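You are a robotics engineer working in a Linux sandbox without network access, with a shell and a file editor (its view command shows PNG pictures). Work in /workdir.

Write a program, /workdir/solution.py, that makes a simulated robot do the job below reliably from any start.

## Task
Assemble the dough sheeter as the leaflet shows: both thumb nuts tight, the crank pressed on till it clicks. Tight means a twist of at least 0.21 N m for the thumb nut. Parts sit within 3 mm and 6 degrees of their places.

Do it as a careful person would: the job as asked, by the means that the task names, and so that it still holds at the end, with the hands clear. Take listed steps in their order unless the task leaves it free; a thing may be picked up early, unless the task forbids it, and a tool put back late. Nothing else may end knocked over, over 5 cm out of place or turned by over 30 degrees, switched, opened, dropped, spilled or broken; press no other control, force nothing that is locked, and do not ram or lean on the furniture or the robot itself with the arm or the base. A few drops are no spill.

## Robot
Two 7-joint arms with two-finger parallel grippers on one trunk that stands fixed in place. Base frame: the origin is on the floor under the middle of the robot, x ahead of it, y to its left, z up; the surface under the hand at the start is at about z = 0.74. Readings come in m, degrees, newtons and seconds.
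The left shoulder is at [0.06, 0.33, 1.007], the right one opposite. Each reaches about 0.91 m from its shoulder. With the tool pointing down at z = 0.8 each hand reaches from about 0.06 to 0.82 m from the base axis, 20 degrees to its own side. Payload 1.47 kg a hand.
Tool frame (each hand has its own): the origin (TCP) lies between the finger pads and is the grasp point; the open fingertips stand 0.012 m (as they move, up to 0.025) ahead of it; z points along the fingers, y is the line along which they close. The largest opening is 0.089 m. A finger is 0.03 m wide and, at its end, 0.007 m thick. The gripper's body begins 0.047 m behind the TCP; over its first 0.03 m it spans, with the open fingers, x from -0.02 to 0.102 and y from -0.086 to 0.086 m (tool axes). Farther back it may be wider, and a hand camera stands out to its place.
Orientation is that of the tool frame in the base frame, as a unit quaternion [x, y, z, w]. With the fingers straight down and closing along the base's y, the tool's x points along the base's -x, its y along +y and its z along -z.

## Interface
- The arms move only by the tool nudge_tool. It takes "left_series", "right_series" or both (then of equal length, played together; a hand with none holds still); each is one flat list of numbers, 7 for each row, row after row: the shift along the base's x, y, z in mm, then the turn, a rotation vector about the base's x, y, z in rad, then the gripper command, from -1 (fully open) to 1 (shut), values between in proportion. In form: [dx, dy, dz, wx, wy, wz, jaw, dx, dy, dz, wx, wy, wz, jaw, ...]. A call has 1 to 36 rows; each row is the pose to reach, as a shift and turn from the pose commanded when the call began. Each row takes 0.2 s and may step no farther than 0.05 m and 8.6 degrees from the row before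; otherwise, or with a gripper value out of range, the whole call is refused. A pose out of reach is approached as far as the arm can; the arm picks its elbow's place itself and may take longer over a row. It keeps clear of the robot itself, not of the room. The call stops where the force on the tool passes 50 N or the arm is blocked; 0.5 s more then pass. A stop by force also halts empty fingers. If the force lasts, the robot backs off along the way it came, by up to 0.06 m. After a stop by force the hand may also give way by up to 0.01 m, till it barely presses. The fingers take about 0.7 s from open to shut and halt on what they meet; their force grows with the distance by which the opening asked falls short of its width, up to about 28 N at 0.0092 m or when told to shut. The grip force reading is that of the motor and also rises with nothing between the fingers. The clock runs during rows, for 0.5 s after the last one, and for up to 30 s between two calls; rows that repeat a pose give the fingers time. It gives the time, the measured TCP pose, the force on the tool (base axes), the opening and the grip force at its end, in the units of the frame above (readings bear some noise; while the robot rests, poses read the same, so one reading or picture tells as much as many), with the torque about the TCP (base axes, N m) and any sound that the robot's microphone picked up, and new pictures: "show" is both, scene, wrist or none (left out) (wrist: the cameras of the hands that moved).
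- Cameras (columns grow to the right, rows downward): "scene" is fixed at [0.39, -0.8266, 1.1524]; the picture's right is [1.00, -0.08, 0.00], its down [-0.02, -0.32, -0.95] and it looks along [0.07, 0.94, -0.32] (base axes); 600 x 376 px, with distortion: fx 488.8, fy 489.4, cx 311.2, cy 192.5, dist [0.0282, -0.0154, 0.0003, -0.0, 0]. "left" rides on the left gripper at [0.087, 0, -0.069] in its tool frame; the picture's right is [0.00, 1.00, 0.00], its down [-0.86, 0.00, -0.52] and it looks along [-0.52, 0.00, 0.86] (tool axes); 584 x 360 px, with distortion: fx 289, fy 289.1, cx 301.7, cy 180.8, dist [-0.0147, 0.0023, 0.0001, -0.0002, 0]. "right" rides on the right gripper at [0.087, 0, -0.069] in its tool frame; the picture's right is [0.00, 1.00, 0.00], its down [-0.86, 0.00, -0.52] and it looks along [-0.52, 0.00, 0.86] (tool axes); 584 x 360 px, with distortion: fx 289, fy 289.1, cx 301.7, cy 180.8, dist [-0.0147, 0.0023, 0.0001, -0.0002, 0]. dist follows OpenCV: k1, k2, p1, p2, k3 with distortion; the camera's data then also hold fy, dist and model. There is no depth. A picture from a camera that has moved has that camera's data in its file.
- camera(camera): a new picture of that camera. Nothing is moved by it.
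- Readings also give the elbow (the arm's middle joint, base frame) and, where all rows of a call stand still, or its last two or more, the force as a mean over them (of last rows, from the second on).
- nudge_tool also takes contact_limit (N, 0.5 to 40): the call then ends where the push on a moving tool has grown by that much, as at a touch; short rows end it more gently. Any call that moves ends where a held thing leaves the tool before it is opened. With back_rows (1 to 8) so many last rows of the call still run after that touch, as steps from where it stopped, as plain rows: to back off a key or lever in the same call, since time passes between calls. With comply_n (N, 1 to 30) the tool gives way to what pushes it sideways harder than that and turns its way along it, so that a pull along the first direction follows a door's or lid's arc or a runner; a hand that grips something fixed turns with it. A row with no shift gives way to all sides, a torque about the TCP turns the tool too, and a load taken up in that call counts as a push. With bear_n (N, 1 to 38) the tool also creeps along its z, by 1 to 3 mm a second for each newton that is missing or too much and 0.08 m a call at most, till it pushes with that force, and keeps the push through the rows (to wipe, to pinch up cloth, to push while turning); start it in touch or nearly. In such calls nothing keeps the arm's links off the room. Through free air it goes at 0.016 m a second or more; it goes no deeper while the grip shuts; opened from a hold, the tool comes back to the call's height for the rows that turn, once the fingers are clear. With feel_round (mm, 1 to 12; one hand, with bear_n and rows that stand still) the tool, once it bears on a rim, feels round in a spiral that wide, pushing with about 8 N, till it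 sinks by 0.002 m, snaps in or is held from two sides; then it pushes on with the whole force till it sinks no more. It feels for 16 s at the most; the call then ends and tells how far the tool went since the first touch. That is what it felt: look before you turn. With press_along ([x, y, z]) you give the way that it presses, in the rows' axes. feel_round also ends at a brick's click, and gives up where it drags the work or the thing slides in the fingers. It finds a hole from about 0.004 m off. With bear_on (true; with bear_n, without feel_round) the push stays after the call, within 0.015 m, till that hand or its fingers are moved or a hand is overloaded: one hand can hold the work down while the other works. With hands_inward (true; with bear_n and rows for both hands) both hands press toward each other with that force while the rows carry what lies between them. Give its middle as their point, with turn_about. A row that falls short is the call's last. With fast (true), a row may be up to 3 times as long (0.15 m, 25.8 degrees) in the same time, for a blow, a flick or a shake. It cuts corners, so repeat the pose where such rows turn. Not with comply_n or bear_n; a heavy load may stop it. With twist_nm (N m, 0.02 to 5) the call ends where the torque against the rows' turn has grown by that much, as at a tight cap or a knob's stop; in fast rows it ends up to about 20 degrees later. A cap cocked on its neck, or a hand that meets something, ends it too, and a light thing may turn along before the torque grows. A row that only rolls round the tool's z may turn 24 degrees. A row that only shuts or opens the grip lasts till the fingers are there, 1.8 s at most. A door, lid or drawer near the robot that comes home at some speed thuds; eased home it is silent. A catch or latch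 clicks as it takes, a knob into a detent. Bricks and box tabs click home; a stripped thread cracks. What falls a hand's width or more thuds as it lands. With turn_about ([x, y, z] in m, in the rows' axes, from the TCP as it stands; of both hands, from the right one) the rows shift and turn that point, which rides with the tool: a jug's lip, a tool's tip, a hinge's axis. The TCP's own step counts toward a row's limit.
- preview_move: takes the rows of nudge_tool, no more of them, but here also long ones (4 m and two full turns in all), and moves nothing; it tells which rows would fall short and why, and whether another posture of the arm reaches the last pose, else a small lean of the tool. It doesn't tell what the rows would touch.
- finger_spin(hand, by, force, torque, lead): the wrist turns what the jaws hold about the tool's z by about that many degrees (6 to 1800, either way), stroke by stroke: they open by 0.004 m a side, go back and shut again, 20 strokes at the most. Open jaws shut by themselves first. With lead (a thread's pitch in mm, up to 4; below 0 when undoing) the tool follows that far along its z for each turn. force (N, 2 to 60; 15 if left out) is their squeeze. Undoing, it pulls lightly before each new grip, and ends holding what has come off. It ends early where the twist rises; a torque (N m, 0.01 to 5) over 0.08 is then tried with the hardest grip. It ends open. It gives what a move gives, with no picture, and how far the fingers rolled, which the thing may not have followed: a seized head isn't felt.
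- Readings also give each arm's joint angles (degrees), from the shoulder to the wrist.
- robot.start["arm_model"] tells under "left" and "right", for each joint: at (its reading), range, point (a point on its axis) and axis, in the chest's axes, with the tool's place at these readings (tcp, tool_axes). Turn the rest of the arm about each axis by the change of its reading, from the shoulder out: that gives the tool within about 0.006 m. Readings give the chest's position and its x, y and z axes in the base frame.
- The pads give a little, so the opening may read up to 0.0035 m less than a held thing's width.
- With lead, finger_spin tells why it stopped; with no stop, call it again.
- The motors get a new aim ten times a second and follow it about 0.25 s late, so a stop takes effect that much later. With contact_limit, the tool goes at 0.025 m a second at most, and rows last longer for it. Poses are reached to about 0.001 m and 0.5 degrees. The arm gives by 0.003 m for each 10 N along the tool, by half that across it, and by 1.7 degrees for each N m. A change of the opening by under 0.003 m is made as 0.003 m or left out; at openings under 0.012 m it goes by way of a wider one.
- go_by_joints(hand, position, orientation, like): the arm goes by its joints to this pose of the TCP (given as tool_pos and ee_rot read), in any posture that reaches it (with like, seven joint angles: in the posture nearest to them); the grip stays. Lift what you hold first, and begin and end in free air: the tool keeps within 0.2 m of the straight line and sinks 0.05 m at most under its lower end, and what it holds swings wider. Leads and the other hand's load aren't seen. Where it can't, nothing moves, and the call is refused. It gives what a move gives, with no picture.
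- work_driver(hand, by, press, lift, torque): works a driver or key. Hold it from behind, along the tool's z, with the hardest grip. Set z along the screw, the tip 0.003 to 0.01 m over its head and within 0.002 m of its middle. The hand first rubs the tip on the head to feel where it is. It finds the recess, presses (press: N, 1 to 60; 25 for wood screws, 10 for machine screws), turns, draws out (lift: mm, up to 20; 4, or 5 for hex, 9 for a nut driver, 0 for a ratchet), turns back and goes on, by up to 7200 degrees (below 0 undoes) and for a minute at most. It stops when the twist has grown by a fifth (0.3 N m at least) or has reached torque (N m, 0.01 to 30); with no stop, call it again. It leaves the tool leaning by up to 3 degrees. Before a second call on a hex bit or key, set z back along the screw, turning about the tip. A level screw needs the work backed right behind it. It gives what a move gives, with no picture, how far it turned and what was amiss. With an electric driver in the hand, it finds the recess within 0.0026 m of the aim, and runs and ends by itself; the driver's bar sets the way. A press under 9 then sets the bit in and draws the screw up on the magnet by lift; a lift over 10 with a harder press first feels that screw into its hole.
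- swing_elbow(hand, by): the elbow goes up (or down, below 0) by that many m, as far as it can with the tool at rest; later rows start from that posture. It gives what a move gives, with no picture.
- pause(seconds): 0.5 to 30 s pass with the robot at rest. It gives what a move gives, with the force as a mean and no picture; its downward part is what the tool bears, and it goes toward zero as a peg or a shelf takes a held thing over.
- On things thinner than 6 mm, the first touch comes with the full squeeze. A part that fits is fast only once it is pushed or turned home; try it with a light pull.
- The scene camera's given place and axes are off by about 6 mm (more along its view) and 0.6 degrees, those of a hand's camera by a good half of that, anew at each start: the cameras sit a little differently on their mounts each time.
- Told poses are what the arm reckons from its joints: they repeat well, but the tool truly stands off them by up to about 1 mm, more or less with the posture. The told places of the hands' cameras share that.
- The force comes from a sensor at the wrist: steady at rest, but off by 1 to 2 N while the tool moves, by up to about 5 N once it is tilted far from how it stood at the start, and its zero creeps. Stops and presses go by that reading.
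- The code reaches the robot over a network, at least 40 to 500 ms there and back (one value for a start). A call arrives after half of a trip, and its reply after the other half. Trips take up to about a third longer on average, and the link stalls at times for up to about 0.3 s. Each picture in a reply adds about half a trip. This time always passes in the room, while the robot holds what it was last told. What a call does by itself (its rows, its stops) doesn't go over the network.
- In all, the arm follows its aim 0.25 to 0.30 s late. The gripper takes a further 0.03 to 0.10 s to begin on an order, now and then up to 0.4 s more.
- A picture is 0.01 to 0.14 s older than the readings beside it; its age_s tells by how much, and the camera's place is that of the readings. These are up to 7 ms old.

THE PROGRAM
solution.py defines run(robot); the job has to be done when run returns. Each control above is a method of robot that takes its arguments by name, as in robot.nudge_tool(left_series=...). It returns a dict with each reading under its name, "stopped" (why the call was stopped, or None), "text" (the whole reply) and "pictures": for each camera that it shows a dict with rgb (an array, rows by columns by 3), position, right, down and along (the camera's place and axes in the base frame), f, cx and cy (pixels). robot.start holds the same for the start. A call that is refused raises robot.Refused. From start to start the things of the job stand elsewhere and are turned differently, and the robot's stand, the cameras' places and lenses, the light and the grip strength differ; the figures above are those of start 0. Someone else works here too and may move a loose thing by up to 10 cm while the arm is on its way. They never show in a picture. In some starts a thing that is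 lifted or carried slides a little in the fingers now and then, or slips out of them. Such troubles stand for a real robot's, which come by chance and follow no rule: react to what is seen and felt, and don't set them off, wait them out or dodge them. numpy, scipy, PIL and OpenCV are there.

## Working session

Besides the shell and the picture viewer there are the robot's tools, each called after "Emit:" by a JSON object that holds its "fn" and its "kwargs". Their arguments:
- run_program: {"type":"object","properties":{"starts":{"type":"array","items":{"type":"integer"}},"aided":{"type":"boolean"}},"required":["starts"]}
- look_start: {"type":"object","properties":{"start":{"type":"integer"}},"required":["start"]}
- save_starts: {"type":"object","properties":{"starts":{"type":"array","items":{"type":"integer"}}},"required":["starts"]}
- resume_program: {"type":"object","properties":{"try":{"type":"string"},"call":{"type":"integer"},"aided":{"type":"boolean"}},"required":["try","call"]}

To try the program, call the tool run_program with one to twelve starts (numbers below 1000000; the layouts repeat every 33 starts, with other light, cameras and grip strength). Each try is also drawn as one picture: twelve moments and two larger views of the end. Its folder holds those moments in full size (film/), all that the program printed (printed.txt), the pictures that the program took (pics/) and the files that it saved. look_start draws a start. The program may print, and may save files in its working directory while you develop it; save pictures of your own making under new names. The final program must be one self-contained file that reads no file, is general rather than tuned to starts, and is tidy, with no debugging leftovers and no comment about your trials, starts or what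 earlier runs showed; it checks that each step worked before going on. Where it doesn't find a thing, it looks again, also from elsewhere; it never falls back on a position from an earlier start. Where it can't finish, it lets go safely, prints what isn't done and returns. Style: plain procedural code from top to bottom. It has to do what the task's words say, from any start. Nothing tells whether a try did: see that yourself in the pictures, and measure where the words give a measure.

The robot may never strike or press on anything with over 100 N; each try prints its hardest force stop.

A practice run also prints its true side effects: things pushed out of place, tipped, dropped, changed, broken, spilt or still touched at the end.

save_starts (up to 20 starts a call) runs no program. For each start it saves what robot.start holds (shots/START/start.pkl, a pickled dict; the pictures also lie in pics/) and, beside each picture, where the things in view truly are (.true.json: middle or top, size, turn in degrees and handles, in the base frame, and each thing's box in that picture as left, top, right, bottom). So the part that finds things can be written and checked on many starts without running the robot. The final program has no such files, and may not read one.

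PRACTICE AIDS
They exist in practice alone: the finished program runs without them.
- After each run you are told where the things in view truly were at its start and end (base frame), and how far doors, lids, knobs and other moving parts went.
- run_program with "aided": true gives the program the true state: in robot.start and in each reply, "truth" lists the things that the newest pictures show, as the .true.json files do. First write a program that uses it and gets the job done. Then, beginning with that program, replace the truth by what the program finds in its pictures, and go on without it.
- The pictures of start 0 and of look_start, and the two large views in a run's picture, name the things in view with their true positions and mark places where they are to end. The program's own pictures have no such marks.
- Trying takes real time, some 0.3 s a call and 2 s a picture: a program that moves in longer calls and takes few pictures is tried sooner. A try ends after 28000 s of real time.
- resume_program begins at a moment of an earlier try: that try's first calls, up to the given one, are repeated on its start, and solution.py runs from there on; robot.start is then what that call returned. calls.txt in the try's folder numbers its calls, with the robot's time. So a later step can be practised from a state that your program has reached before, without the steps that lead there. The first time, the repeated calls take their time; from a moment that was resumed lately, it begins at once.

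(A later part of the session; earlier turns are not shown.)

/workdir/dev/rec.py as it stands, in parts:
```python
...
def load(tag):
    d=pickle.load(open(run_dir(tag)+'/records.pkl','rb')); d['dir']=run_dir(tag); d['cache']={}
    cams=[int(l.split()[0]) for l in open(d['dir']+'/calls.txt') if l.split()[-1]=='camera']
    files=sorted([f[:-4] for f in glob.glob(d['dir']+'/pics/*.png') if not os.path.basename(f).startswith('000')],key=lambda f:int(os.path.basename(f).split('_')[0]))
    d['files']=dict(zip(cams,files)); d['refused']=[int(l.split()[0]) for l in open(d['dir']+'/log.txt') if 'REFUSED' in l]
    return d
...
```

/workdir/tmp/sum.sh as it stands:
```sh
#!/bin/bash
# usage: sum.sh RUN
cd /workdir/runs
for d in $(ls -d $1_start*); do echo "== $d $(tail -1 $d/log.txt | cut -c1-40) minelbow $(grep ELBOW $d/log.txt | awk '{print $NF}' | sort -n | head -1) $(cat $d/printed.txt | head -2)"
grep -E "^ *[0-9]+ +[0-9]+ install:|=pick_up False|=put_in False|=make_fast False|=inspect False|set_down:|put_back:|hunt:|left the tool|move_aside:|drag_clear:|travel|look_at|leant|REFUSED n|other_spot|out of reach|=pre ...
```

Emit:
{"fn": "run_program", "kwargs": {"starts": [425,434,435,436], "aided": true}}

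```text
start 425: the program ran to its end; ended at 2104 s after 1108 calls; force stops 0; side effects: none; picture: runs/034_start425/film.png
truly, at the start (base frame, m): bottom bearing middle [0.246, -0.044, 0.761], turned -29.0 degrees; middle bearing middle [0.217, 0.089, 0.757], turned -96.0 degrees; middle bearing middle [0.349, 0.443, 0.772], turned 135.0 degrees; top bearing middle [0.334, 0.178, 0.765], turned 155.0 degrees; white roller middle [0.444, 0.31, 0.779], turned 0.0 degrees; steel roller middle [0.514, 0.299, 0.779], turned 0.0 degrees; feed plate middle [0.425, -0.31, 0.772], turned -90.0 degrees; feed plate middle [0.278, -0.271, 0.77], turned 11.0 degrees; top bridge middle [0.518, -0.27, 0.77], turned -90.0 degrees; flour duster middle [0.574, 0.072, 0.768], turned 126.0 degrees; thumb nut middle [0.294, 0.247, 0.76], turned -16.0 degrees; thumb nut middle [0.457, -0.139, 0.76], turned -145.0 degrees; crank handle middle [0.303, -0.155, 0.763], turned 0.0 degrees; sheeter frame middle [0.425, 0.03, 0.825], turned -90.0 degrees; sheeter board middle [0.4, 0.03, 0.76], turned -90.0 degrees; leaflet middle [0.777, 0.03, 0.873], turned -100.0 degrees
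truly, at the end (base frame, m): bottom bearing middle [0.425, -0.055, 0.801], turned 90.0 degrees; bottom bearing middle [0.425, 0.115, 0.801], turned 90.0 degrees; middle bearing middle [0.425, -0.055, 0.83], turned 90.0 degrees; middle bearing middle [0.425, 0.115, 0.83], turned -90.0 degrees; top bearing middle [0.425, -0.055, 0.863], turned 90.0 degrees; white roller middle [0.425, 0.031, 0.81], turned 0.0 degrees; steel roller middle [0.425, 0.02, 0.85], turned 180.0 degrees; feed plate middle [0.484, 0.03, 0.826], turned -90.0 degrees; feed plate middle [0.366, 0.03, 0.826], turned -90.0 degrees; top bridge middle [0.424, 0.03, 0.886], turned -90.0 degrees; flour duster middle [0.425, 0.031, 0.912], turned -46.0 degrees; thumb nut middle [0.404, -0.055, 0.892], turned 49.0 degrees; thumb nut middle [0.445, 0.115, 0.892], turned 134.0 degrees; crank handle middle [0.422, -0.11, 0.822], turned 180.0 degrees

start 434: the program ran to its end; ended at 1979 s after 1114 calls; force stops 0; side effects: none; picture: runs/034_start434/film.png
truly, at the start (base frame, m): bottom bearing middle [0.457, 0.072, 0.761], turned -135.0 degrees; bottom bearing middle [0.361, 0.248, 0.761], turned -59.0 degrees; middle bearing middle [0.441, 0.26, 0.772], turned -75.0 degrees; middle bearing middle [0.338, 0.019, 0.772], turned -61.0 degrees; top bearing middle [0.473, 0.354, 0.759], turned 180.0 degrees; top bearing middle [0.386, 0.359, 0.759], turned -140.0 degrees; white roller middle [0.494, 0.21, 0.779], turned 0.0 degrees; steel roller middle [0.564, 0.199, 0.779], turned 0.0 degrees; feed plate middle [0.475, -0.41, 0.772], turned -90.0 degrees; feed plate middle [0.37, -0.41, 0.772], turned -90.0 degrees; top bridge middle [0.568, -0.37, 0.77], turned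 -90.0 degrees; flour duster middle [0.501, -0.281, 0.78], turned 25.0 degrees; thumb nut middle [0.34, 0.068, 0.76], turned -96.0 degrees; thumb nut middle [0.338, -0.06, 0.76], turned -90.0 degrees; crank handle middle [0.353, -0.255, 0.763], turned 0.0 degrees; sheeter frame middle [0.475, -0.07, 0.825], turned -90.0 degrees
truly, at the end (base frame, m): bottom bearing middle [0.475, -0.155, 0.801], turned 90.0 degrees; bottom bearing middle [0.475, 0.015, 0.801], turned -90.0 degrees; middle bearing middle [0.475, 0.015, 0.83], turned -90.0 degrees; middle bearing middle [0.475, -0.155, 0.83], turned 90.0 degrees; top bearing middle [0.475, -0.155, 0.863], turned 90.0 degrees; top bearing middle [0.475, 0.015, 0.863], turned -90.0 degrees; white roller middle [0.476, -0.071, 0.81], turned 0.0 degrees; steel roller middle [0.475, -0.08, 0.85], turned -180.0 degrees; feed plate middle [0.534, -0.07, 0.826], turned -91.0 degrees; feed plate middle [0.416, -0.07, 0.826], turned 90.0 degrees; top bridge middle [0.475, -0.069, 0.886], turned -90.0 degrees; flour duster middle [0.475, -0.07, 0.912], turned 9.0 degrees; thumb nut middle [0.495, 0.015, 0.892], turned 175.0 degrees; thumb nut middle [0.455, -0.155, 0.892], turned 34.0 degrees; crank handle middle [0.473, -0.21, 0.822], turned 180.0 degrees

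start 435: the program ran to its end; ended at 2242 s after 1085 calls; force stops 0; side effects: none; picture: runs/034_start435/film.png
truly, at the start (base frame, m): bottom bearing middle [0.584, 0.322, 0.751], turned 4.0 degrees; bottom bearing middle [0.562, 0.035, 0.758], turned 59.0 degrees; middle bearing middle [0.314, 0.293, 0.772], turned 162.0 degrees; middle bearing middle [0.372, 0.445, 0.772], turned -82.0 degrees; top bearing middle [0.353, 0.363, 0.765], turned -32.0 degrees; top bearing middle [0.374, 0.179, 0.765], turned -54.0 degrees; white roller middle [0.444, 0.31, 0.779], turned 0.0 degrees; steel roller middle [0.514, 0.299, 0.779], turned 0.0 degrees; feed plate middle [0.425, -0.31, 0.772], turned -90.0 degrees; feed plate middle [0.3, -0.265, 0.771], turned 24.0 degrees; top bridge middle [0.518, -0.27, 0.77], turned -90.0 degrees; flour duster middle [0.28, -0.071, 0.78], turned 85.0 degrees; crank handle middle [0.303, -0.155, 0.763], turned 0.0 degrees; sheeter frame middle [0.425, 0.03, 0.825], turned -90.0 degrees; sheeter board middle [0.4, 0.03, 0.76], turned -90.0 degrees; leaflet middle [0.751, -0.044, 0.873], turned -100.0 degrees
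truly, at the end (base frame, m): bottom bearing middle [0.425, 0.115, 0.801], turned -90.0 degrees; bottom bearing middle [0.425, -0.055, 0.801], turned -90.0 degrees; middle bearing middle [0.425, -0.055, 0.83], turned 90.0 degrees; middle bearing middle [0.425, 0.115, 0.83], turned -90.0 degrees; top bearing middle [0.425, 0.115, 0.863], turned 90.0 degrees; top bearing middle [0.425, -0.055, 0.863], turned -90.0 degrees; white roller middle [0.425, 0.03, 0.81], turned 180.0 degrees; steel roller middle [0.425, 0.02, 0.85], turned -180.0 degrees; feed plate middle [0.485, 0.03, 0.826], turned -90.0 degrees; feed plate middle [0.366, 0.03, 0.826], turned 90.0 degrees; top bridge middle [0.426, 0.031, 0.886], turned -90.0 degrees; flour duster middle [0.425, 0.03, 0.912], turned -149.0 degrees; thumb nut middle [0.445, 0.115, 0.892], turned -13.0 degrees; thumb nut middle [0.405, -0.055, 0.892], turned -45.0 degrees; crank handle middle [0.423, -0.11, 0.822], turned -180.0 degrees

start 436: the program ran to its end; ended at 2157 s after 1003 calls; force stops 0; side effects: none; picture: runs/034_start436/film.png
truly, at the start (base frame, m): bottom bearing middle [0.549, 0.139, 0.761], turned 79.0 degrees; bottom bearing middle [0.231, 0.278, 0.756], turned 121.0 degrees; middle bearing middle [0.346, 0.43, 0.772], turned 2.0 degrees; middle bearing middle [0.381, 0.324, 0.772], turned -43.0 degrees; top bearing middle [0.287, 0.272, 0.765], turned 137.0 degrees; top bearing middle [0.258, 0.529, 0.765], turned -90.0 degrees; white roller middle [0.444, 0.41, 0.779], turned 0.0 degrees; steel roller middle [0.514, 0.399, 0.779], turned 0.0 degrees; feed plate middle [0.418, -0.307, 0.765], turned -90.0 degrees; feed plate middle [0.283, -0.305, 0.758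], turned 6.0 degrees; top bridge middle [0.518, -0.17, 0.77], turned -90.0 degrees; flour duster middle [0.604, 0.055, 0.758], turned -93.0 degrees; thumb nut middle [0.306, 0.488, 0.76], turned 71.0 degrees; thumb nut middle [0.249, 0.125, 0.76], turned -135.0 degrees; crank handle middle [0.303, -0.055, 0.763], turned 0.0 degrees; sheeter frame middle [0.425, 0.13, 0.825], turned -90.0 degrees
truly, at the end (base frame, m): bottom bearing middle [0.425, 0.045, 0.801], turned 90.0 degrees; middle bearing middle [0.425, 0.215, 0.83], turned -90.0 degrees; middle bearing middle [0.425, 0.045, 0.83], turned -90.0 degrees; top bearing middle [0.425, 0.045, 0.863], turned 90.0 degrees; top bearing middle [0.425, 0.215, 0.863], turned 90.0 degrees; white roller middle [0.426, 0.131, 0.81], turned 0.0 degrees; steel roller middle [0.426, 0.12, 0.85], turned -180.0 degrees; feed plate middle [0.484, 0.13, 0.826], turned 91.0 degrees; feed plate middle [0.366, 0.13, 0.826], turned 90.0 degrees; top bridge middle [0.426, 0.129, 0.886], turned 90.0 degrees; flour duster middle [0.426, 0.129, 0.912], turned 107.0 degrees; thumb nut middle [0.405, 0.045, 0.892], turned -31.0 degrees; thumb nut middle [0.446, 0.215, 0.892], turned 79.0 degrees; crank handle middle [0.423, -0.01, 0.822], turned 180.0 degrees
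```

```bash
/workdir/tmp/sum.sh 034 420 | grep -vE "^  [a-z ]+: ([0-9]+:set_down: )?[0-9]+:put_back: [0-9]+:set_down:( [0-9]+:=press_crankTrue)?$"; cd /workdir/runs; grep -h -A12 "put_back: " 034_start425/log.txt | grep -E "put_back|other_spot|set_down|plan" | cut -c1-200 | head -40
```

```text
== 034_start425 1108 2104 END real 2266.97 cpu 255.12 MB minelbow  
  bottom bearing: 111:put_back: 111:set_down: 149:set_down:
  middle bearing: 345:put_back: 345:other_spot 345:set_down: 378:put_back: 378:set_down:
== 034_start434 1114 1979 END real 2203.79 cpu 238.15 MB minelbow  
  top bearing: 543:put_back: 543:set_down: 546:SLIP 546:travel 562:=inspectFalse
== 034_start435 1085 2242 END real 2458.10 cpu 278.18 MB minelbow  
  bottom bearing: 159:=pick_upFalse 172:=inspectFalse 187:set_down:
  thumb nut: 745:travel 745:=pick_upFalse 765:set_down: 795:put_back: 795:set_down:
== 034_start436 1003 2157 END real 2428.41 cpu 253.98 MB minelbow  
  flour duster: 890:set_down: 918:put_back: 918:other_spot 918:set_down: 953:put_back: 953:set_down:
 111  187  put_back: left grip(w23 c0.6 tip[0.0 0.0 -6.0] z[0.0 0.0 -1.0])
 111  187   set_down: left <-179.4 -73.4 9.2|-0 -0 61>
 121  202   =set_down True
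 121  202  =put_back None
 133  221  plan bottom bearing<-193.0 -67.5 1.2|28 -29 -89>s0.57 <0.0 -85.0 49.0|0 0 0> -> (left c7.0 grip(w34 c0.9 tip[0.0 -2.5 -4.0] z[0.0 0.0 -1.0]) tool<-203.1 -67.1 19.2|3 144 -1> spot=<-20.0 -22
 276  449  put_back: left grip(w36 c0.1 tip[0.0 0.0 -8.0] z[0.0 0.0 -1.0])
 276  449   set_down: left <19.3 280.2 27.5|0 -0 0>
 286  464   =set_down True
 286  464  =put_back None
 293  471  plan white roller<20.0 278.6 26.9|0 -12 -0>s0.61 <0.0 0.0 58.0|0 0 0> -> (left c1.5 grip(w36 c0.3 tip[0.0 0.0 -6.0] z[0.0 0.0 -1.0]) tool<19.9 278.5 45.1|-127 127 0> spot=None)
 345  561  put_back: right grip(w23 c0.5 tip[0.1 0.0 9.2] z[0.5 0.0 0.9])
 345  561   other_spot right (<-207.9 58.3 4.9|5 90 -5>) -> <-20.0 -220.0 20.0|0 180 0>
 345  561   set_down: right <-20.0 -220.0 20.0|0 180 0>
 354  574   =set_down True
 354  574  =put_back None
 360  582  plan middle bearing<-19.0 -219.5 19.2|-0 0 179>s0.55 <0.0 -85.0 78.0|0 0 0> -> (left c0.9 grip(w23 c0.2 tip[-0.0 0.0 10.0] z[-0.0 0.0 1.0]) tool<-19.0 -219.5 34.1|1 180 -0> spot=None)
 378  614  put_back: left grip(w23 c0.2 tip[-0.0 0.0 10.0] z[-0.0 0.0 1.0])
 378  614   set_down: left <-18.8 -219.4 20.1|-1 -180 -0>
 387  626   =set_down True
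 387  626  =put_back None
 398  645  plan middle bearing<-18.5 -219.7 19.3|-0 -0 -1>s0.52 <0.0 -85.0 78.0|0 0 0> -> (left c1.7 grip(w23 c1.4 tip[0.0 0.0 6.0] z[0.0 0.0 -1.0]) tool<-18.6 -219.7 50.3|180 -1 0> spot=None)
 487  793  put_back: left grip(w36 c0.1 tip[0.0 0.0 -8.0] z[0.0 0.0 -1.0])
 487  793   set_down: left <89.6 279.4 27.3|0 0 0>
 497  807   =set_down True
 497  807  =put_back None
 505  815  plan steel roller<90.0 279.3 27.3|-0 24 0>s0.52 <0.0 0.0 98.0|0 0 0> -> (left c0.6 grip(w36 c0.7 tip[0.0 -12.0 18.0] z[0.0 0.0 1.0]) tool<90.0 267.3 33.6|128 -127 0> spot=None)
 559  901  put_back: right grip(w23 c0.8 tip[0.0 0.0 -6.0] z[0.0 0.0 -1.0])
 559  901   set_down: right <-91.0 148.2 11.8|0 -0 -115>
 568  915   =set_down True
 568  915  =put_back None
 580  934  plan top bearing<-90.8 149.5 12.6|0 -0 -115>s0.62 <0.0 -85.0 110.7|0 0 0> -> (left c3.1 grip(w23 c0.8 tip[0.0 0.0 -6.0] z[0.0 0.0 -1.0]) tool<-90.8 149.5 31.5|-96 152 -0> spot=None)
 696 1133  put_back: right grip(w4 c0.6 tip[0.0 57.8 6.8] z[0.0 0.0 -1.0])
 696 1133   set_down: right <-0.2 -340.8 14.9|-0 -0 -180>
 705 1147   =set_down True
 705 1147  =put_back None
 711 1155  plan feed plate<-0.3 -340.7 14.7|-0 -0 0>s0.65 <59.5 0.0 69.0|0 0 0> -> (right c0.9 grip(w4 c0.9 tip[7.0 57.8 6.8] z[0.0 0.0 -1.0]) tool<6.6 -283.0 46.1|180 0 0> spot=None)
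 788 1272  put_back: right grip(w46 c0.1 tip[0.0 0.0 -4.0] z[0.0 0.0 -1.0])
 788 1272   set_down: right <93.8 -300.1 6.7|-0 -0 -0>
 797 1286   =set_down True
 797 1286  =put_back None
```

```bash
cd /workdir/dev; export OMP_NUM_THREADS=1 OPENBLAS_NUM_THREADS=1; mkdir -p v33; cp geo.py parts.py arm.py fit.py room.py see.py plan.py find.py job.py v33/; ./mk.sh; awk 'length>120' ../solution.py | wc -l; grep -nE "truth|pickle|open\(|log\(|print\(" ../solution.py; sed -n 1,40p ../solution.py; python3 -m pyflakes ../solution.py 2>&1 | head
```

```text
2252 /workdir/solution.py
0
991:    features = np.log(view["image"] + 4) @ COLOUR_AXES
1065:        odds = np.log((np.float32(seen["likeness"][colour]) + 0.01) / seen["otherwise"])
2243:        print("A move was refused:", refusal)
2245:        print("Not done:", ", ".join(name for name, _ in STEPS[done:]))
2252:            print("The", hand, "hand could not draw back:", refusal)
"""Assembles the dough sheeter in the leaflet's order, with the two hand cameras and the wrists' force sensors.

Each part is found by fitting its shape to pictures, picked up, lined up with its seat by sight, put in by touch and
then looked at in its seat. A part that slips or has been moved is looked for again.
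"""
import functools

import cv2
import numpy as np
from scipy.optimize import least_squares
from scipy.spatial import ConvexHull, cKDTree
from scipy.spatial.transform import Rotation

# ----------------------------------------------------------------------------------------------------------------
# Poses (4 x 4 matrices, lengths in mm)
# ----------------------------------------------------------------------------------------------------------------

X, Y, Z = np.eye(3)


def pose(place=(0, 0, 0), turn=np.eye(3)):
    T = np.eye(4)
    T[:3, :3], T[:3, 3] = turn, place
    return T


def rot(axis, degrees):
    return Rotation.from_rotvec(unit(axis) * np.radians(degrees)).as_matrix()


def unit(v):
    v = np.asarray(v, float)
    return v / np.maximum(np.linalg.norm(v, axis=-1, keepdims=True), 1e-12)


def inverse(T):
    return pose(-T[:3, :3].T @ T[:3, 3], T[:3, :3].T)


def apply(T, points):
python3.13: No module named pyflakes
```

Emit:
{"fn": "run_program", "kwargs": {"starts": [1000,1001,1002,1003,1004,1005]}}

```text
start 1000: the program ran to its end; ended at 1633 s after 773 calls; force stops 0; side effects: none; picture: runs/035_start1000/film.png
truly, at the start (base frame, m): bottom bearing middle [0.297, 0.374, 0.761], turned 30.0 degrees; bottom bearing middle [0.363, 0.268, 0.761], turned -23.0 degrees; middle bearing middle [0.296, 0.315, 0.772], turned -32.0 degrees; middle bearing middle [0.302, 0.446, 0.772], turned -67.0 degrees; top bearing middle [0.437, 0.184, 0.765], turned -45.0 degrees; top bearing middle [0.445, 0.471, 0.751], turned 92.0 degrees; white roller middle [0.494, 0.31, 0.779], turned 0.0 degrees; steel roller middle [0.564, 0.299, 0.779], turned 0.0 degrees; feed plate middle [0.475, -0.31, 0.772], turned -90.0 degrees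; feed plate middle [0.342, -0.351, 0.771], turned -4.0 degrees; top bridge middle [0.568, -0.27, 0.77], turned -90.0 degrees; flour duster middle [0.499, -0.167, 0.78], turned 33.0 degrees; thumb nut middle [0.31, 0.063, 0.76], turned -166.0 degrees; thumb nut middle [0.251, 0.119, 0.748], turned 113.0 degrees; crank handle middle [0.353, -0.155, 0.763], turned 0.0 degrees; sheeter frame middle [0.475, 0.03, 0.825], turned -90.0 degrees
truly, at the end (base frame, m): bottom bearing middle [0.475, 0.115, 0.801], turned 90.0 degrees; bottom bearing middle [0.475, -0.055, 0.801], turned -90.0 degrees; middle bearing middle [0.475, -0.055, 0.83], turned -90.0 degrees; middle bearing middle [0.476, 0.115, 0.83], turned -90.0 degrees; top bearing middle [0.475, -0.055, 0.863], turned -90.0 degrees; top bearing middle [0.476, 0.115, 0.863], turned -90.0 degrees; white roller middle [0.475, 0.031, 0.81], turned 0.0 degrees; steel roller middle [0.476, 0.02, 0.85], turned 180.0 degrees; feed plate middle [0.535, 0.029, 0.826], turned -90.0 degrees; feed plate middle [0.416, 0.03, 0.826], turned 90.0 degrees; top bridge middle [0.475, 0.031, 0.886], turned -90.0 degrees; flour duster middle [0.476, 0.031, 0.912], turned 115.0 degrees; thumb nut middle [0.496, 0.115, 0.892], turned 114.0 degrees; thumb nut middle [0.454, -0.055, 0.892], turned -61.0 degrees; crank handle middle [0.472, -0.11, 0.822], turned 180.0 degrees

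start 1001: the program ran to its end; ended at 1934 s after 766 calls; force stops 0; side effects: none; picture: runs/035_start1001/film.png
truly, at the start (base frame, m): bottom bearing middle [0.378, 0.405, 0.761], turned -97.0 degrees; bottom bearing middle [0.316, 0.308, 0.751], turned -16.0 degrees; middle bearing middle [0.519, 0.471, 0.766], turned 30.0 degrees; middle bearing middle [0.311, 0.06, 0.751], turned -111.0 degrees; top bearing middle [0.385, 0.17, 0.765], turned 38.0 degrees; top bearing middle [0.425, 0.409, 0.765], turned -5.0 degrees; white roller middle [0.544, 0.31, 0.779], turned 0.0 degrees; steel roller middle [0.614, 0.299, 0.779], turned 0.0 degrees; feed plate middle [0.525, -0.31, 0.772], turned -90.0 degrees; feed plate middle [0.384, -0.351, 0.77], turned -44.0 degrees; top bridge middle [0.618, -0.27, 0.77], turned -90.0 degrees; flour duster middle [0.388, -0.072, 0.78], turned 119.0 degrees; thumb nut middle [0.648, -0.022, 0.76], turned 105.0 degrees; thumb nut middle [0.334, 0.004, 0.751], turned 124.0 degrees; crank handle middle [0.403, -0.155, 0.763], turned 0.0 degrees; sheeter frame middle [0.525, 0.03, 0.825], turned -90.0 degrees
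truly, at the end (base frame, m): bottom bearing middle [0.539, 0.122, 0.801], turned -90.0 degrees; bottom bearing middle [0.539, -0.049, 0.801], turned -90.0 degrees; middle bearing middle [0.539, 0.122, 0.83], turned -90.0 degrees; middle bearing middle [0.539, -0.049, 0.83], turned -90.0 degrees; top bearing middle [0.539, -0.049, 0.863], turned 90.0 degrees; white roller middle [0.539, 0.038, 0.81], turned 0.0 degrees; steel roller middle [0.539, 0.027, 0.85], turned -180.0 degrees; feed plate middle [0.598, 0.037, 0.826], turned -90.0 degrees; feed plate middle [0.48, 0.036, 0.826], turned 90.0 degrees; top bridge middle [0.539, 0.037, 0.886], turned -90.0 degrees; flour duster middle [0.539, 0.037, 0.912], turned -49.0 degrees; thumb nut middle [0.559, 0.122, 0.892], turned 15.0 degrees; thumb nut middle [0.519, -0.048, 0.892], turned -114.0 degrees; crank handle middle [0.537, -0.103, 0.822], turned -180.0 degrees

start 1002: the program ran to its end; ended at 1571 s after 705 calls; force stops 0; side effects: none; picture: runs/035_start1002/film.png
truly, at the start (base frame, m): bottom bearing middle [0.317, 0.448, 0.761], turned -176.0 degrees; middle bearing middle [0.383, 0.29, 0.772], turned 102.0 degrees; top bearing middle [0.405, 0.457, 0.759], turned 32.0 degrees; top bearing middle [0.304, 0.154, 0.765], turned 37.0 degrees; white roller middle [0.444, 0.31, 0.779], turned 0.0 degrees; steel roller middle [0.514, 0.299, 0.779], turned 0.0 degrees; feed plate middle [0.425, -0.31, 0.772], turned -90.0 degrees; feed plate middle [0.285, -0.383, 0.77], turned -162.0 degrees; top bridge middle [0.518, -0.27, 0.77], turned -90.0 degrees; flour duster middle [0.288, 0.023, 0.78], turned 170.0 degrees; thumb nut middle [0.251, 0.112, 0.76], turned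 180.0 degrees; thumb nut middle [0.461, -0.133, 0.76], turned 127.0 degrees; crank handle middle [0.303, -0.155, 0.763], turned 0.0 degrees; sheeter frame middle [0.425, 0.03, 0.825], turned -90.0 degrees; sheeter board middle [0.4, 0.03, 0.76], turned -90.0 degrees; leaflet middle [0.743, -0.037, 0.873], turned -87.0 degrees
truly, at the end (base frame, m): bottom bearing middle [0.425, 0.115, 0.801], turned 90.0 degrees; bottom bearing middle [0.425, -0.056, 0.801], turned 89.0 degrees; middle bearing middle [0.425, 0.115, 0.83], turned -90.0 degrees; middle bearing middle [0.425, -0.056, 0.83], turned 90.0 degrees; top bearing middle [0.425, 0.115, 0.863], turned 90.0 degrees; top bearing middle [0.425, -0.055, 0.863], turned -90.0 degrees; white roller middle [0.425, 0.029, 0.81], turned 0.0 degrees; steel roller middle [0.425, 0.02, 0.85], turned 180.0 degrees; feed plate middle [0.484, 0.029, 0.826], turned -91.0 degrees; feed plate middle [0.365, 0.03, 0.826], turned -90.0 degrees; top bridge middle [0.425, 0.029, 0.886], turned 90.0 degrees; flour duster middle [0.424, 0.03, 0.912], turned 19.0 degrees; thumb nut middle [0.404, -0.055, 0.892], turned 113.0 degrees; thumb nut middle [0.446, 0.115, 0.892], turned -168.0 degrees; crank handle middle [0.422, -0.11, 0.822], turned 180.0 degrees

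start 1003: the program ran to its end; ended at 1791 s after 794 calls; force stops 0; side effects: none; picture: runs/035_start1003/film.png
truly, at the start (base frame, m): bottom bearing middle [0.62, -0.002, 0.754], turned -174.0 degrees; bottom bearing middle [0.297, 0.41, 0.757], turned 163.0 degrees; middle bearing middle [0.267, 0.137, 0.751], turned -47.0 degrees; middle bearing middle [0.409, 0.177, 0.772], turned -178.0 degrees; top bearing middle [0.347, 0.311, 0.765], turned 60.0 degrees; top bearing middle [0.398, 0.129, 0.765], turned -105.0 degrees; white roller middle [0.494, 0.26, 0.779], turned 0.0 degrees; steel roller middle [0.564, 0.249, 0.779], turned 0.0 degrees; feed plate middle [0.475, -0.36, 0.772], turned -90.0 degrees; feed plate middle [0.313, -0.417, 0.77], turned -94.0 degrees; top bridge middle [0.568, -0.32, 0.77], turned -90.0 degrees; flour duster middle [0.311, -0.035, 0.78], turned 14.0 degrees; thumb nut middle [0.307, 0.223, 0.76], turned 169.0 degrees; thumb nut middle [0.615, -0.14, 0.753], turned 173.0 degrees; crank handle middle [0.353, -0.205, 0.763], turned 0.0 degrees; sheeter frame middle [0.475, -0.02, 0.825], turned -90.0 degrees
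truly, at the end (base frame, m): bottom bearing middle [0.475, -0.105, 0.801], turned -90.0 degrees; top bearing middle [0.475, -0.105, 0.863], turned 90.0 degrees; feed plate middle [0.534, -0.02, 0.826], turned -90.0 degrees; feed plate middle [0.415, -0.02, 0.826], turned 90.0 degrees; top bridge middle [0.475, -0.02, 0.886], turned -90.0 degrees; thumb nut middle [0.496, 0.065, 0.892], turned -89.0 degrees; crank handle middle [0.473, -0.16, 0.823], turned -179.0 degrees

start 1004: the program ran to its end; ended at 17 s after 12 calls; force stops 0; side effects: none; picture: runs/035_start1004/film.png
truly, at the start (base frame, m): bottom bearing middle [0.391, 0.287, 0.761], turned -11.0 degrees; bottom bearing middle [0.276, 0.199, 0.749], turned 176.0 degrees; middle bearing middle [0.259, 0.349, 0.751], turned -123.0 degrees; middle bearing middle [0.315, 0.309, 0.772], turned 79.0 degrees; top bearing middle [0.41, 0.522, 0.757], turned 121.0 degrees; top bearing middle [0.354, 0.514, 0.76], turned 152.0 degrees; white roller middle [0.494, 0.36, 0.779], turned 0.0 degrees; steel roller middle [0.564, 0.349, 0.779], turned 0.0 degrees; feed plate middle [0.446, -0.362, 0.758], turned 83.0 degrees; feed plate middle [0.31, -0.264, 0.77], turned 88.0 degrees; top bridge middle [0.568, -0.22, 0.77], turned -90.0 degrees; flour duster middle [0.497, -0.091, 0.78], turned 172.0 degrees; thumb nut middle [0.335, 0.435, 0.76], turned 39.0 degrees; thumb nut middle [0.318, -0.037, 0.76], turned -112.0 degrees; crank handle middle [0.353, -0.105, 0.763], turned 0.0 degrees; sheeter frame middle [0.475, 0.08, 0.825], turned -90.0 degrees
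truly, at the end (base frame, m): bottom bearing middle [0.391, 0.287, 0.761], turned -11.0 degrees; bottom bearing middle [0.276, 0.199, 0.749], turned 176.0 degrees; middle bearing middle [0.259, 0.349, 0.751], turned -123.0 degrees; middle bearing middle [0.315, 0.309, 0.772], turned 79.0 degrees; top bearing middle [0.41, 0.522, 0.757], turned 121.0 degrees; top bearing middle [0.354, 0.514, 0.76], turned 152.0 degrees; white roller middle [0.494, 0.36, 0.779], turned 0.0 degrees; steel roller middle [0.564, 0.349, 0.779], turned 0.0 degrees; feed plate middle [0.446, -0.362, 0.758], turned 83.0 degrees; feed plate middle [0.31, -0.264, 0.77], turned 88.0 degrees; top bridge middle [0.568, -0.22, 0.77], turned -90.0 degrees; flour duster middle [0.497, -0.091, 0.78], turned 172.0 degrees; thumb nut middle [0.335, 0.435, 0.76], turned 39.0 degrees; thumb nut middle [0.318, -0.037, 0.76], turned -112.0 degrees; crank handle middle [0.353, -0.105, 0.763], turned 0.0 degrees
A move was refused: row 2 steps farther than a row can; nothing moved
Not done: bottom bearing, bottom bearing, white roller, middle bearing, middle bearing, steel roller, top bearing, top bearing, feed plate, feed plate, top bridge, thumb nut, thumb nut, crank handle, flour duster
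The left hand could not draw back: row 2 steps farther than a row can; nothing moved

start 1005: the program ran to its end; ended at 1522 s after 689 calls; force stops 0; side effects: none; picture: runs/035_start1005/film.png
truly, at the start (base frame, m): bottom bearing middle [0.319, 0.425, 0.761], turned 42.0 degrees; bottom bearing middle [0.408, 0.182, 0.761], turned -13.0 degrees; middle bearing middle [0.315, 0.245, 0.772], turned 58.0 degrees; middle bearing middle [0.302, 0.36, 0.772], turned -144.0 degrees; top bearing middle [0.497, 0.444, 0.765], turned 80.0 degrees; top bearing middle [0.424, 0.374, 0.765], turned -46.0 degrees; white roller middle [0.494, 0.31, 0.779], turned 0.0 degrees; steel roller middle [0.564, 0.299, 0.779], turned 0.0 degrees; feed plate middle [0.475, -0.31, 0.772], turned -90.0 degrees; feed plate middle [0.346, -0.255, 0.77], turned 14.0 degrees; top bridge middle [0.568, -0.27, 0.77], turned -90.0 degrees; flour duster middle [0.525, -0.117, 0.78], turned 111.0 degrees; thumb nut middle [0.585, -0.113, 0.76], turned 67.0 degrees; thumb nut middle [0.622, -0.02, 0.754], turned -90.0 degrees; crank handle middle [0.353, -0.155, 0.763], turned 0.0 degrees; sheeter frame middle [0.475, 0.03, 0.825], turned -90.0 degrees
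truly, at the end (base frame, m): bottom bearing middle [0.475, 0.115, 0.801], turned -90.0 degrees; bottom bearing middle [0.475, -0.055, 0.801], turned -90.0 degrees; middle bearing middle [0.475, -0.055, 0.83], turned 90.0 degrees; middle bearing middle [0.475, 0.116, 0.83], turned -90.0 degrees; top bearing middle [0.475, 0.116, 0.863], turned 90.0 degrees; top bearing middle [0.475, -0.055, 0.863], turned 90.0 degrees; white roller middle [0.475, 0.03, 0.81], turned 180.0 degrees; steel roller middle [0.475, 0.02, 0.85], turned -180.0 degrees; feed plate middle [0.415, 0.031, 0.826], turned -90.0 degrees; feed plate middle [0.534, 0.03, 0.826], turned -90.0 degrees; top bridge middle [0.475, 0.031, 0.886], turned -90.0 degrees; flour duster middle [0.475, 0.031, 0.912], turned -57.0 degrees; thumb nut middle [0.454, -0.055, 0.892], turned 153.0 degrees; thumb nut middle [0.496, 0.115, 0.892], turned 97.0 degrees; crank handle middle [0.472, -0.11, 0.822], turned 180.0 degrees
```

```bash
cd /workdir/runs; cat 035_start1004/calls.txt | cut -c1-300; head -c 1500 035_start1001/calls.txt; ls 035_start1001; cat 035_start100[0-35]/printed.txt; sed -n 1,60p ../dev/arm.py
```

```text
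1 0.3 s preview_move
2 6.9 s nudge_tool
3 8.8 s nudge_tool
4 9.1 s camera
5 9.7 s preview_move
6 10.6 s preview_move
7 12.3 s swing_elbow
8 12.7 s preview_move
9 15.8 s nudge_tool
10 16.9 s nudge_tool
1 0.3 s preview_move
2 6.7 s nudge_tool
3 8.7 s nudge_tool
4 9.2 s camera
5 11.2 s swing_elbow
6 11.7 s preview_move
7 13.1 s nudge_tool
8 15.3 s go_by_joints
9 16.6 s nudge_tool
10 18.7 s nudge_tool
11 20.7 s nudge_tool
12 22.9 s nudge_tool
13 25.4 s nudge_tool
14 28.2 s nudge_tool
15 29.4 s nudge_tool
16 29.8 s camera
17 35.5 s swing_elbow
18 36.1 s preview_move
19 39.1 s nudge_tool
20 40.4 s nudge_tool
21 41.6 s nudge_tool
22 43.6 s swing_elbow
23 44.1 s preview_move
24 47.7 s nudge_tool
25 49.7 s nudge_tool
26 50.1 s camera
27 51.1 s preview_move
28 56.6 s nudge_tool
29 57.0 s camera
30 57.9 s preview_move
31 61.5 s nudge_tool
32 63.2 s nudge_tool
33 63.7 s camera
34 66.0 s preview_move
35 69.5 s nudge_tool
36 69.9 s camera
37 70.7 s preview_move
38 73.7 s nudge_tool
39 74.2 s camera
40 75.0 s preview_move
41 77.9 s nudge_tool
42 78.3 s camera
43 79.2 s preview_move
44 82.4 s nudge_tool
45 82.9 s camera
46 83.7 s preview_move
47 87.7 s nudge_tool
48 89.3 s swing_elbow
49 89.9 s preview_move
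50 93.0 s nudge_tool
51 95.6 s nudge_tool
52 97.3 s nudge_tool
53 97.8 s camera
54 98.6 s preview_move
55 102.2 s nudge_tool
56 105.1 s nudge_tool
57 105.6 s camera
58 106.4 s preview_move
59 109.8 s nudge_tool
60 111.5 s nudge_tool
61 113.2 s nudge_tool
62 113.6 s camera
63 115.8 s preview_move
64 120.0 s nudge_tool
65 120.6 s camera
66 121.4 s preview_move
67 124.4 s nudge_tool
68 124.8 s camera
69 125.8 s preview_move
70 128.6 s nudge_tool
71 129.0 s camera
72 129.8 s preview_move
7calls.txt
film
film.png
pics
printed.txt
solution.py
from parts import *

# ----------------------------------------------------------------------------------------------------------------
# The arms: readings, kinematics and moves
# ----------------------------------------------------------------------------------------------------------------

HANDS, SIDES = ("left", "right"), {"left": 1, "right": -1}
OUT_OF_REACH = "out of reach"
arms = {}
world = {"clicked": False, "bumped": False, "wall": 550.0, "misses": []}


def note(reply):
    for hand, arm in arms.items():
        arm["tool"] = pose(1000 * np.array(reply[hand + "_tool_pos"]),
                           Rotation.from_quat(reply[hand + "_ee_rot"]).as_matrix())
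        arm["opening"] = 1000 * reply[hand + "_grip_width"]
        arm["force"] = np.array(reply[hand + "_force"])
        arm["elbow"] = 1000 * np.array(reply[hand + "_elbow"])
        arm["joints"] = np.array(reply[hand + "_joint angles"])
    world["clicked"] |= any("heard:" in words and "snap" in words for words in reply.get("text", "").splitlines())
    return reply


def set_up_arms(robot):
    world["robot"] = robot
    chest = pose(1000 * np.array(robot.start["chest position"]), np.array(robot.start["chest axes"]).T)
    for hand in HANDS:
        model = robot.start["arm_model"][hand]
        tool_axes = Rotation.from_matrix(np.array(model["tool_axes"]).T).as_matrix()
        arms[hand] = {"at": np.array(model["at"]), "range": np.array(model["range"]),
                      "points": apply(chest, 1000 * np.array(model["point"])),
                      "axes": unit(model["axis"]) @ chest[:3, :3].T,
                      "tool at": chest @ pose(1000 * np.array(model["tcp"]), tool_axes),
                      "mount": np.eye(4), "held": None}
    note(robot.start)
    for arm in arms.values():
        arm["aim"], arm["asked"] = arm["tool"], arm["opening"]


def forward(arm, joints):
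    """Tool turns and places, and the joints' axes and points, for rows of joint angles."""
    turn, place = np.tile(np.eye(3), (len(joints), 1, 1)), np.zeros((len(joints), 3))
    axes, points = [], []
    for angle, axis, point in zip(np.radians(joints - arm["at"]).T, arm["axes"], arm["points"]):
        axes.append(turn @ axis)
        points.append(turn @ point + place)
        cross = np.cross(np.eye(3), axis)
        turn = turn @ (np.eye(3) + np.sin(angle)[:, None, None] * cross
                       + (1 - np.cos(angle))[:, None, None] * (cross @ cross))
        place = points[-1] - turn @ point
    return (turn @ arm["tool at"][:3, :3], turn @ arm["tool at"][:3, 3] + place,
            np.stack(axes, axis=1), np.stack(points, axis=1))


def postures(hand, tools):
    """Elbow-up joint angles for tool poses, and their ease: about the degrees left to the nearest limit."""
    arm, tools = arms[hand], np.asarray(tools).reshape(-1, 4, 4)
    wrist = tools[:, :3, 3] - 245 * tools[:, :3, 2] - arm["points"][0]
    joints = np.tile([0.0, 0, 0, 100, 0, 75, 0], (len(tools), 1))
```

View /workdir/runs/035_start1003/film.png

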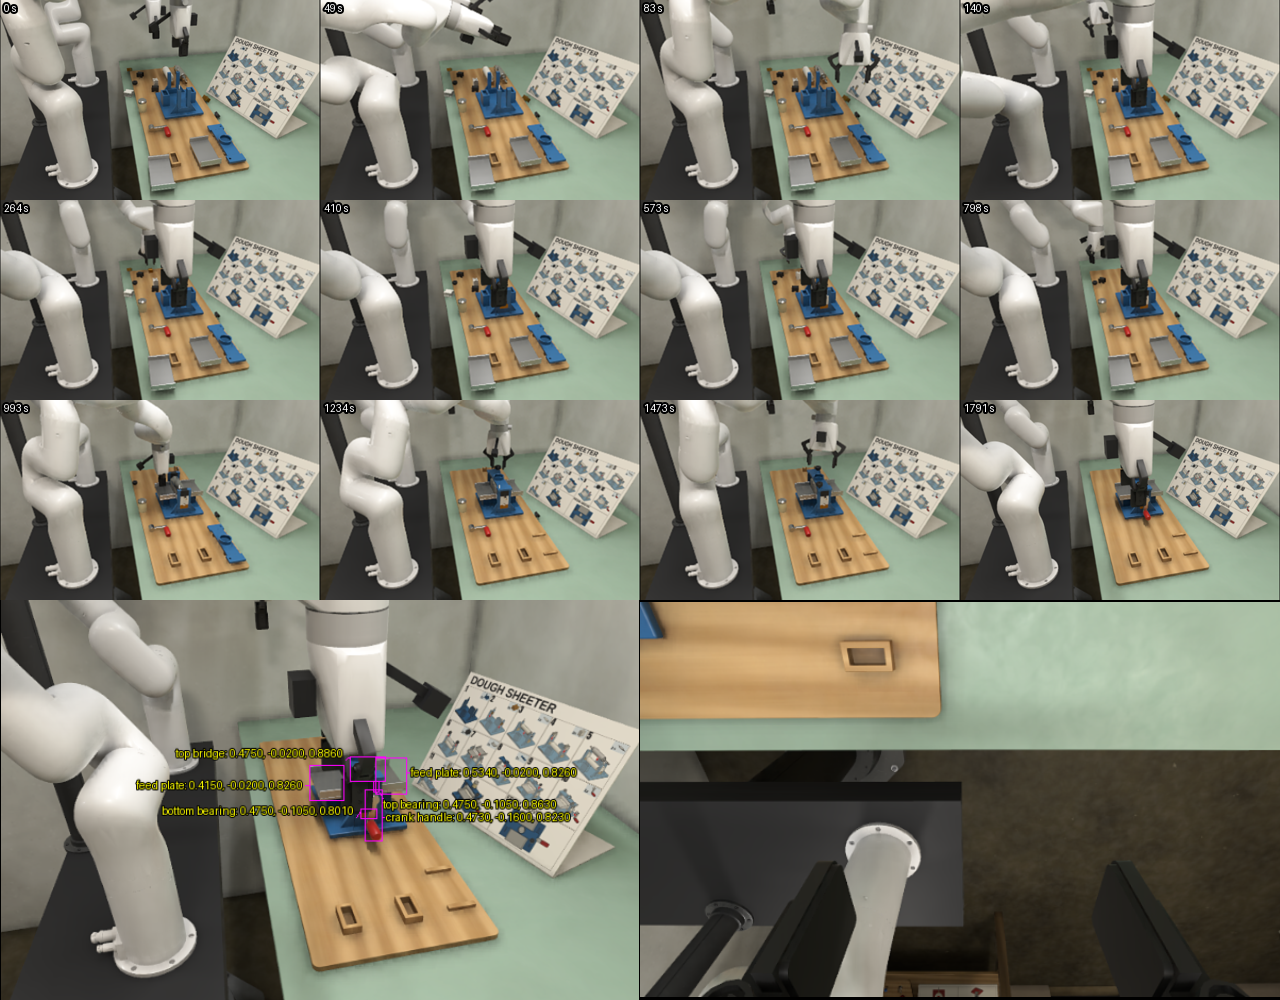

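```bash
cd /workdir/runs; cat > /workdir/tmp/last.py <<'E'
import sys,glob,os,cv2,numpy as np
ims=[]
for d in sys.argv[2:]:
    fs=sorted(glob.glob(f'/workdir/runs/{d}/pics/*.png'),key=lambda f:int(os.path.basename(f).split('_')[0]))[-int(sys.argv[1]):]
    for f in fs:
        im=np.ascontiguousarray(cv2.imread(f)[::-1,::-1]); cv2.putText(im,d+' '+os.path.basename(f),(3,14),0,.45,(0,0,255),1,cv2.LINE_AA); ims.append(im)
while len(ims)%2: ims.append(ims[0]*0)
cv2.imwrite('/workdir/tmp/l.png',np.vstack([np.hstack(ims[i:i+2]) for i in range(0,len(ims),2)]))
E
python3 /workdir/tmp/last.py 2 035_start1003; ls 035_start1001/film; cat 035_start1004/pics/000_left.json | head -c 600
```

```text
00_0s.png
01_57s.png
02_93s.png
03_187s.png
04_293s.png
05_453s.png
06_629s.png
07_867s.png
08_1069s.png
09_1391s.png
10_1656s.png
11_1934s.png
{"position": [0.2563, 0.5083, 1.1862], "right": [0.0, 1.0, 0.0005], "down": [0.8557, -0.0003, 0.5175], "along": [0.5175, 0.0004, -0.8557], "f": 289.0, "cx": 301.7, "cy": 180.8, "fy": 289.1, "dist": [-0.0147, 0.0023, 0.0001, -0.0002, 0], "model": "radial", "age_s": 0.05}
```

View /workdir/tmp/l.png

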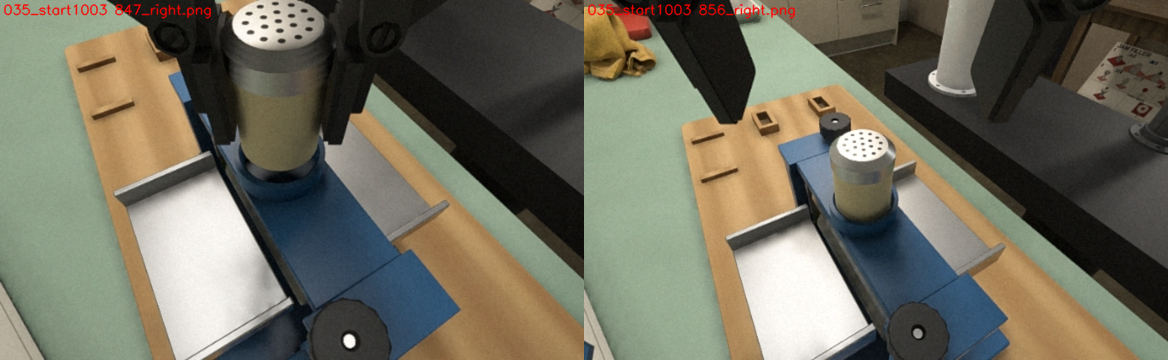

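View /workdir/runs/035_start1001/film.png

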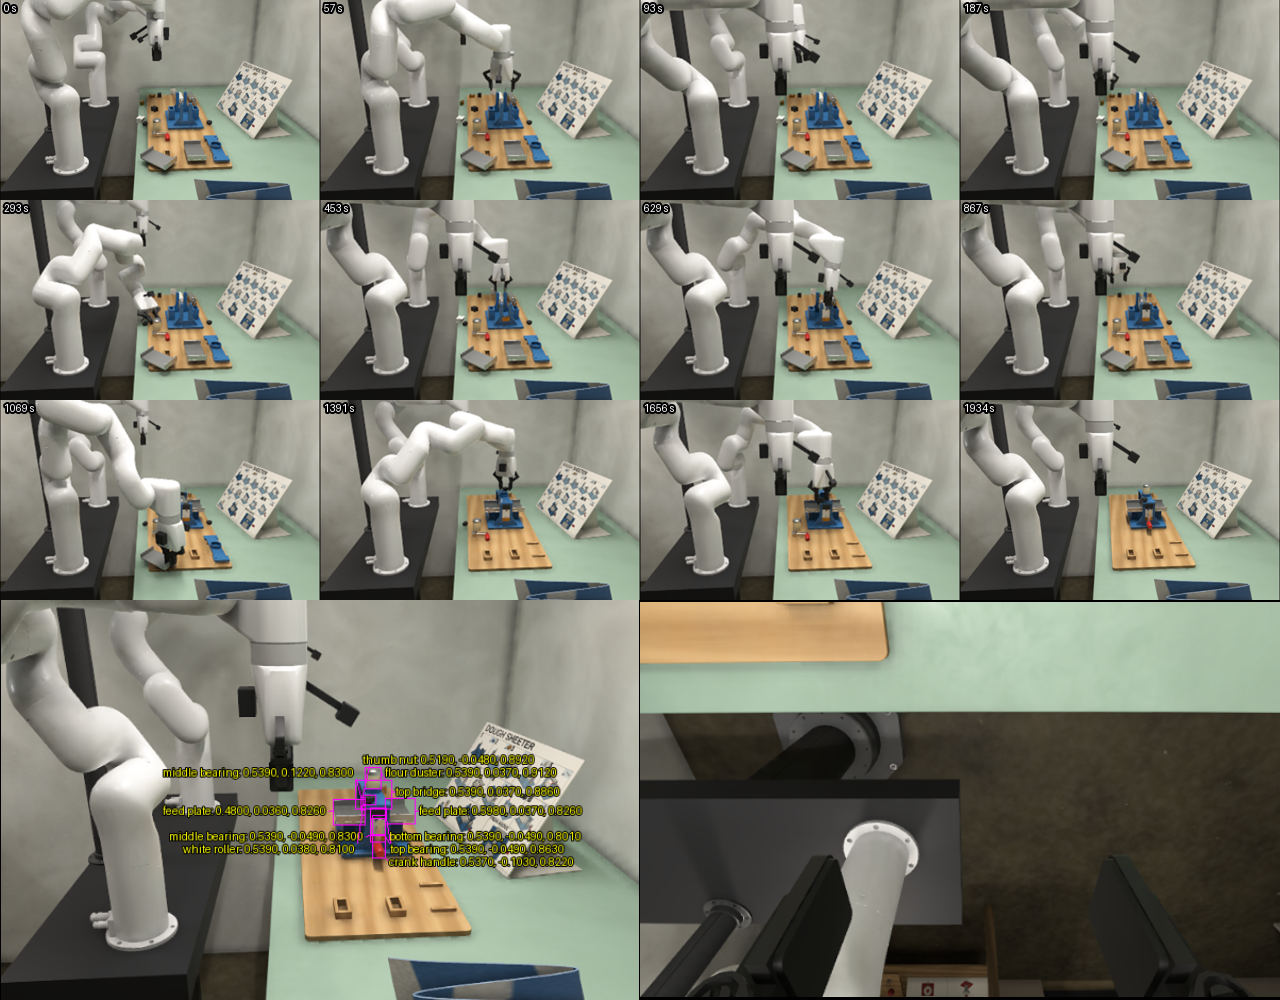

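Emit:
{"fn": "save_starts", "kwargs": {"starts": [1004]}}

```text
shots/1004: start.pkl, pics/000_scene.true.json, pics/000_right.true.json, pics/000_left.true.json
```

```bash
cd /workdir/runs/035_start1001; python3 - <<'E'
import cv2,glob,numpy as np
fs=sorted(glob.glob('film/*.png')); ims=[cv2.imread(f) for f in fs]; print(ims[0].shape)
for f,im in zip(fs,ims):
    h,w=im.shape[:2]
    r=im[:,:,2].astype(float)-im[:,:,1]
    row=int(h*0.82); x=np.flatnonzero(r[row-1:row+2].mean(0)>8)
    x=x[(x>w*.42)&(x<w*.8)]
    print(f,x.min() if len(x) else None,x.max() if len(x) else None)
E
python3 - <<'E'
import pickle
s=pickle.load(open('/workdir/shots/1004/start.pkl','rb')); print(s['left_tool_pos'],s['right_tool_pos'],s['left_elbow'])
import glob
import numpy as np
P=np.array([pickle.load(open(f,'rb'))['left_tool_pos']+pickle.load(open(f,'rb'))['right_tool_pos']+pickle.load(open(f,'rb'))['left_elbow'] for f in glob.glob('/workdir/shots/*/start.pkl')])
print(len(P),P.min(0),P.max(0)); print(np.sort(P[:,1]).round(2))
E
```

```text
(400, 640, 3)
film/00_0s.png 298 463
film/01_57s.png 297 463
film/02_93s.png 297 463
film/03_187s.png 297 463
film/04_293s.png 297 463
film/05_453s.png 297 463
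film/06_629s.png 297 463
film/07_867s.png 297 463
film/08_1069s.png 297 463
film/09_1391s.png 297 463
film/10_1656s.png 297 463
film/11_1934s.png 305 470
[0.3438, 0.5079, 1.1182] [0.4608, 0.0436, 1.0332] [0.0169, 0.245, 1.289]
34 [ 0.2359  0.0943  1.0108  0.3419 -0.2583  1.0091 -0.042   0.1021  1.1689] [0.5295 0.5656 1.1182 0.547  0.0436 1.1167 0.1619 0.5411 1.3041]
[0.09 0.14 0.14 0.18 0.18 0.19 0.2  0.2  0.22 0.24 0.25 0.25 0.27 0.28
 0.28 0.29 0.3  0.31 0.33 0.34 0.34 0.35 0.37 0.4  0.41 0.41 0.44 0.45
 0.45 0.46 0.47 0.51 0.54 0.57]
```

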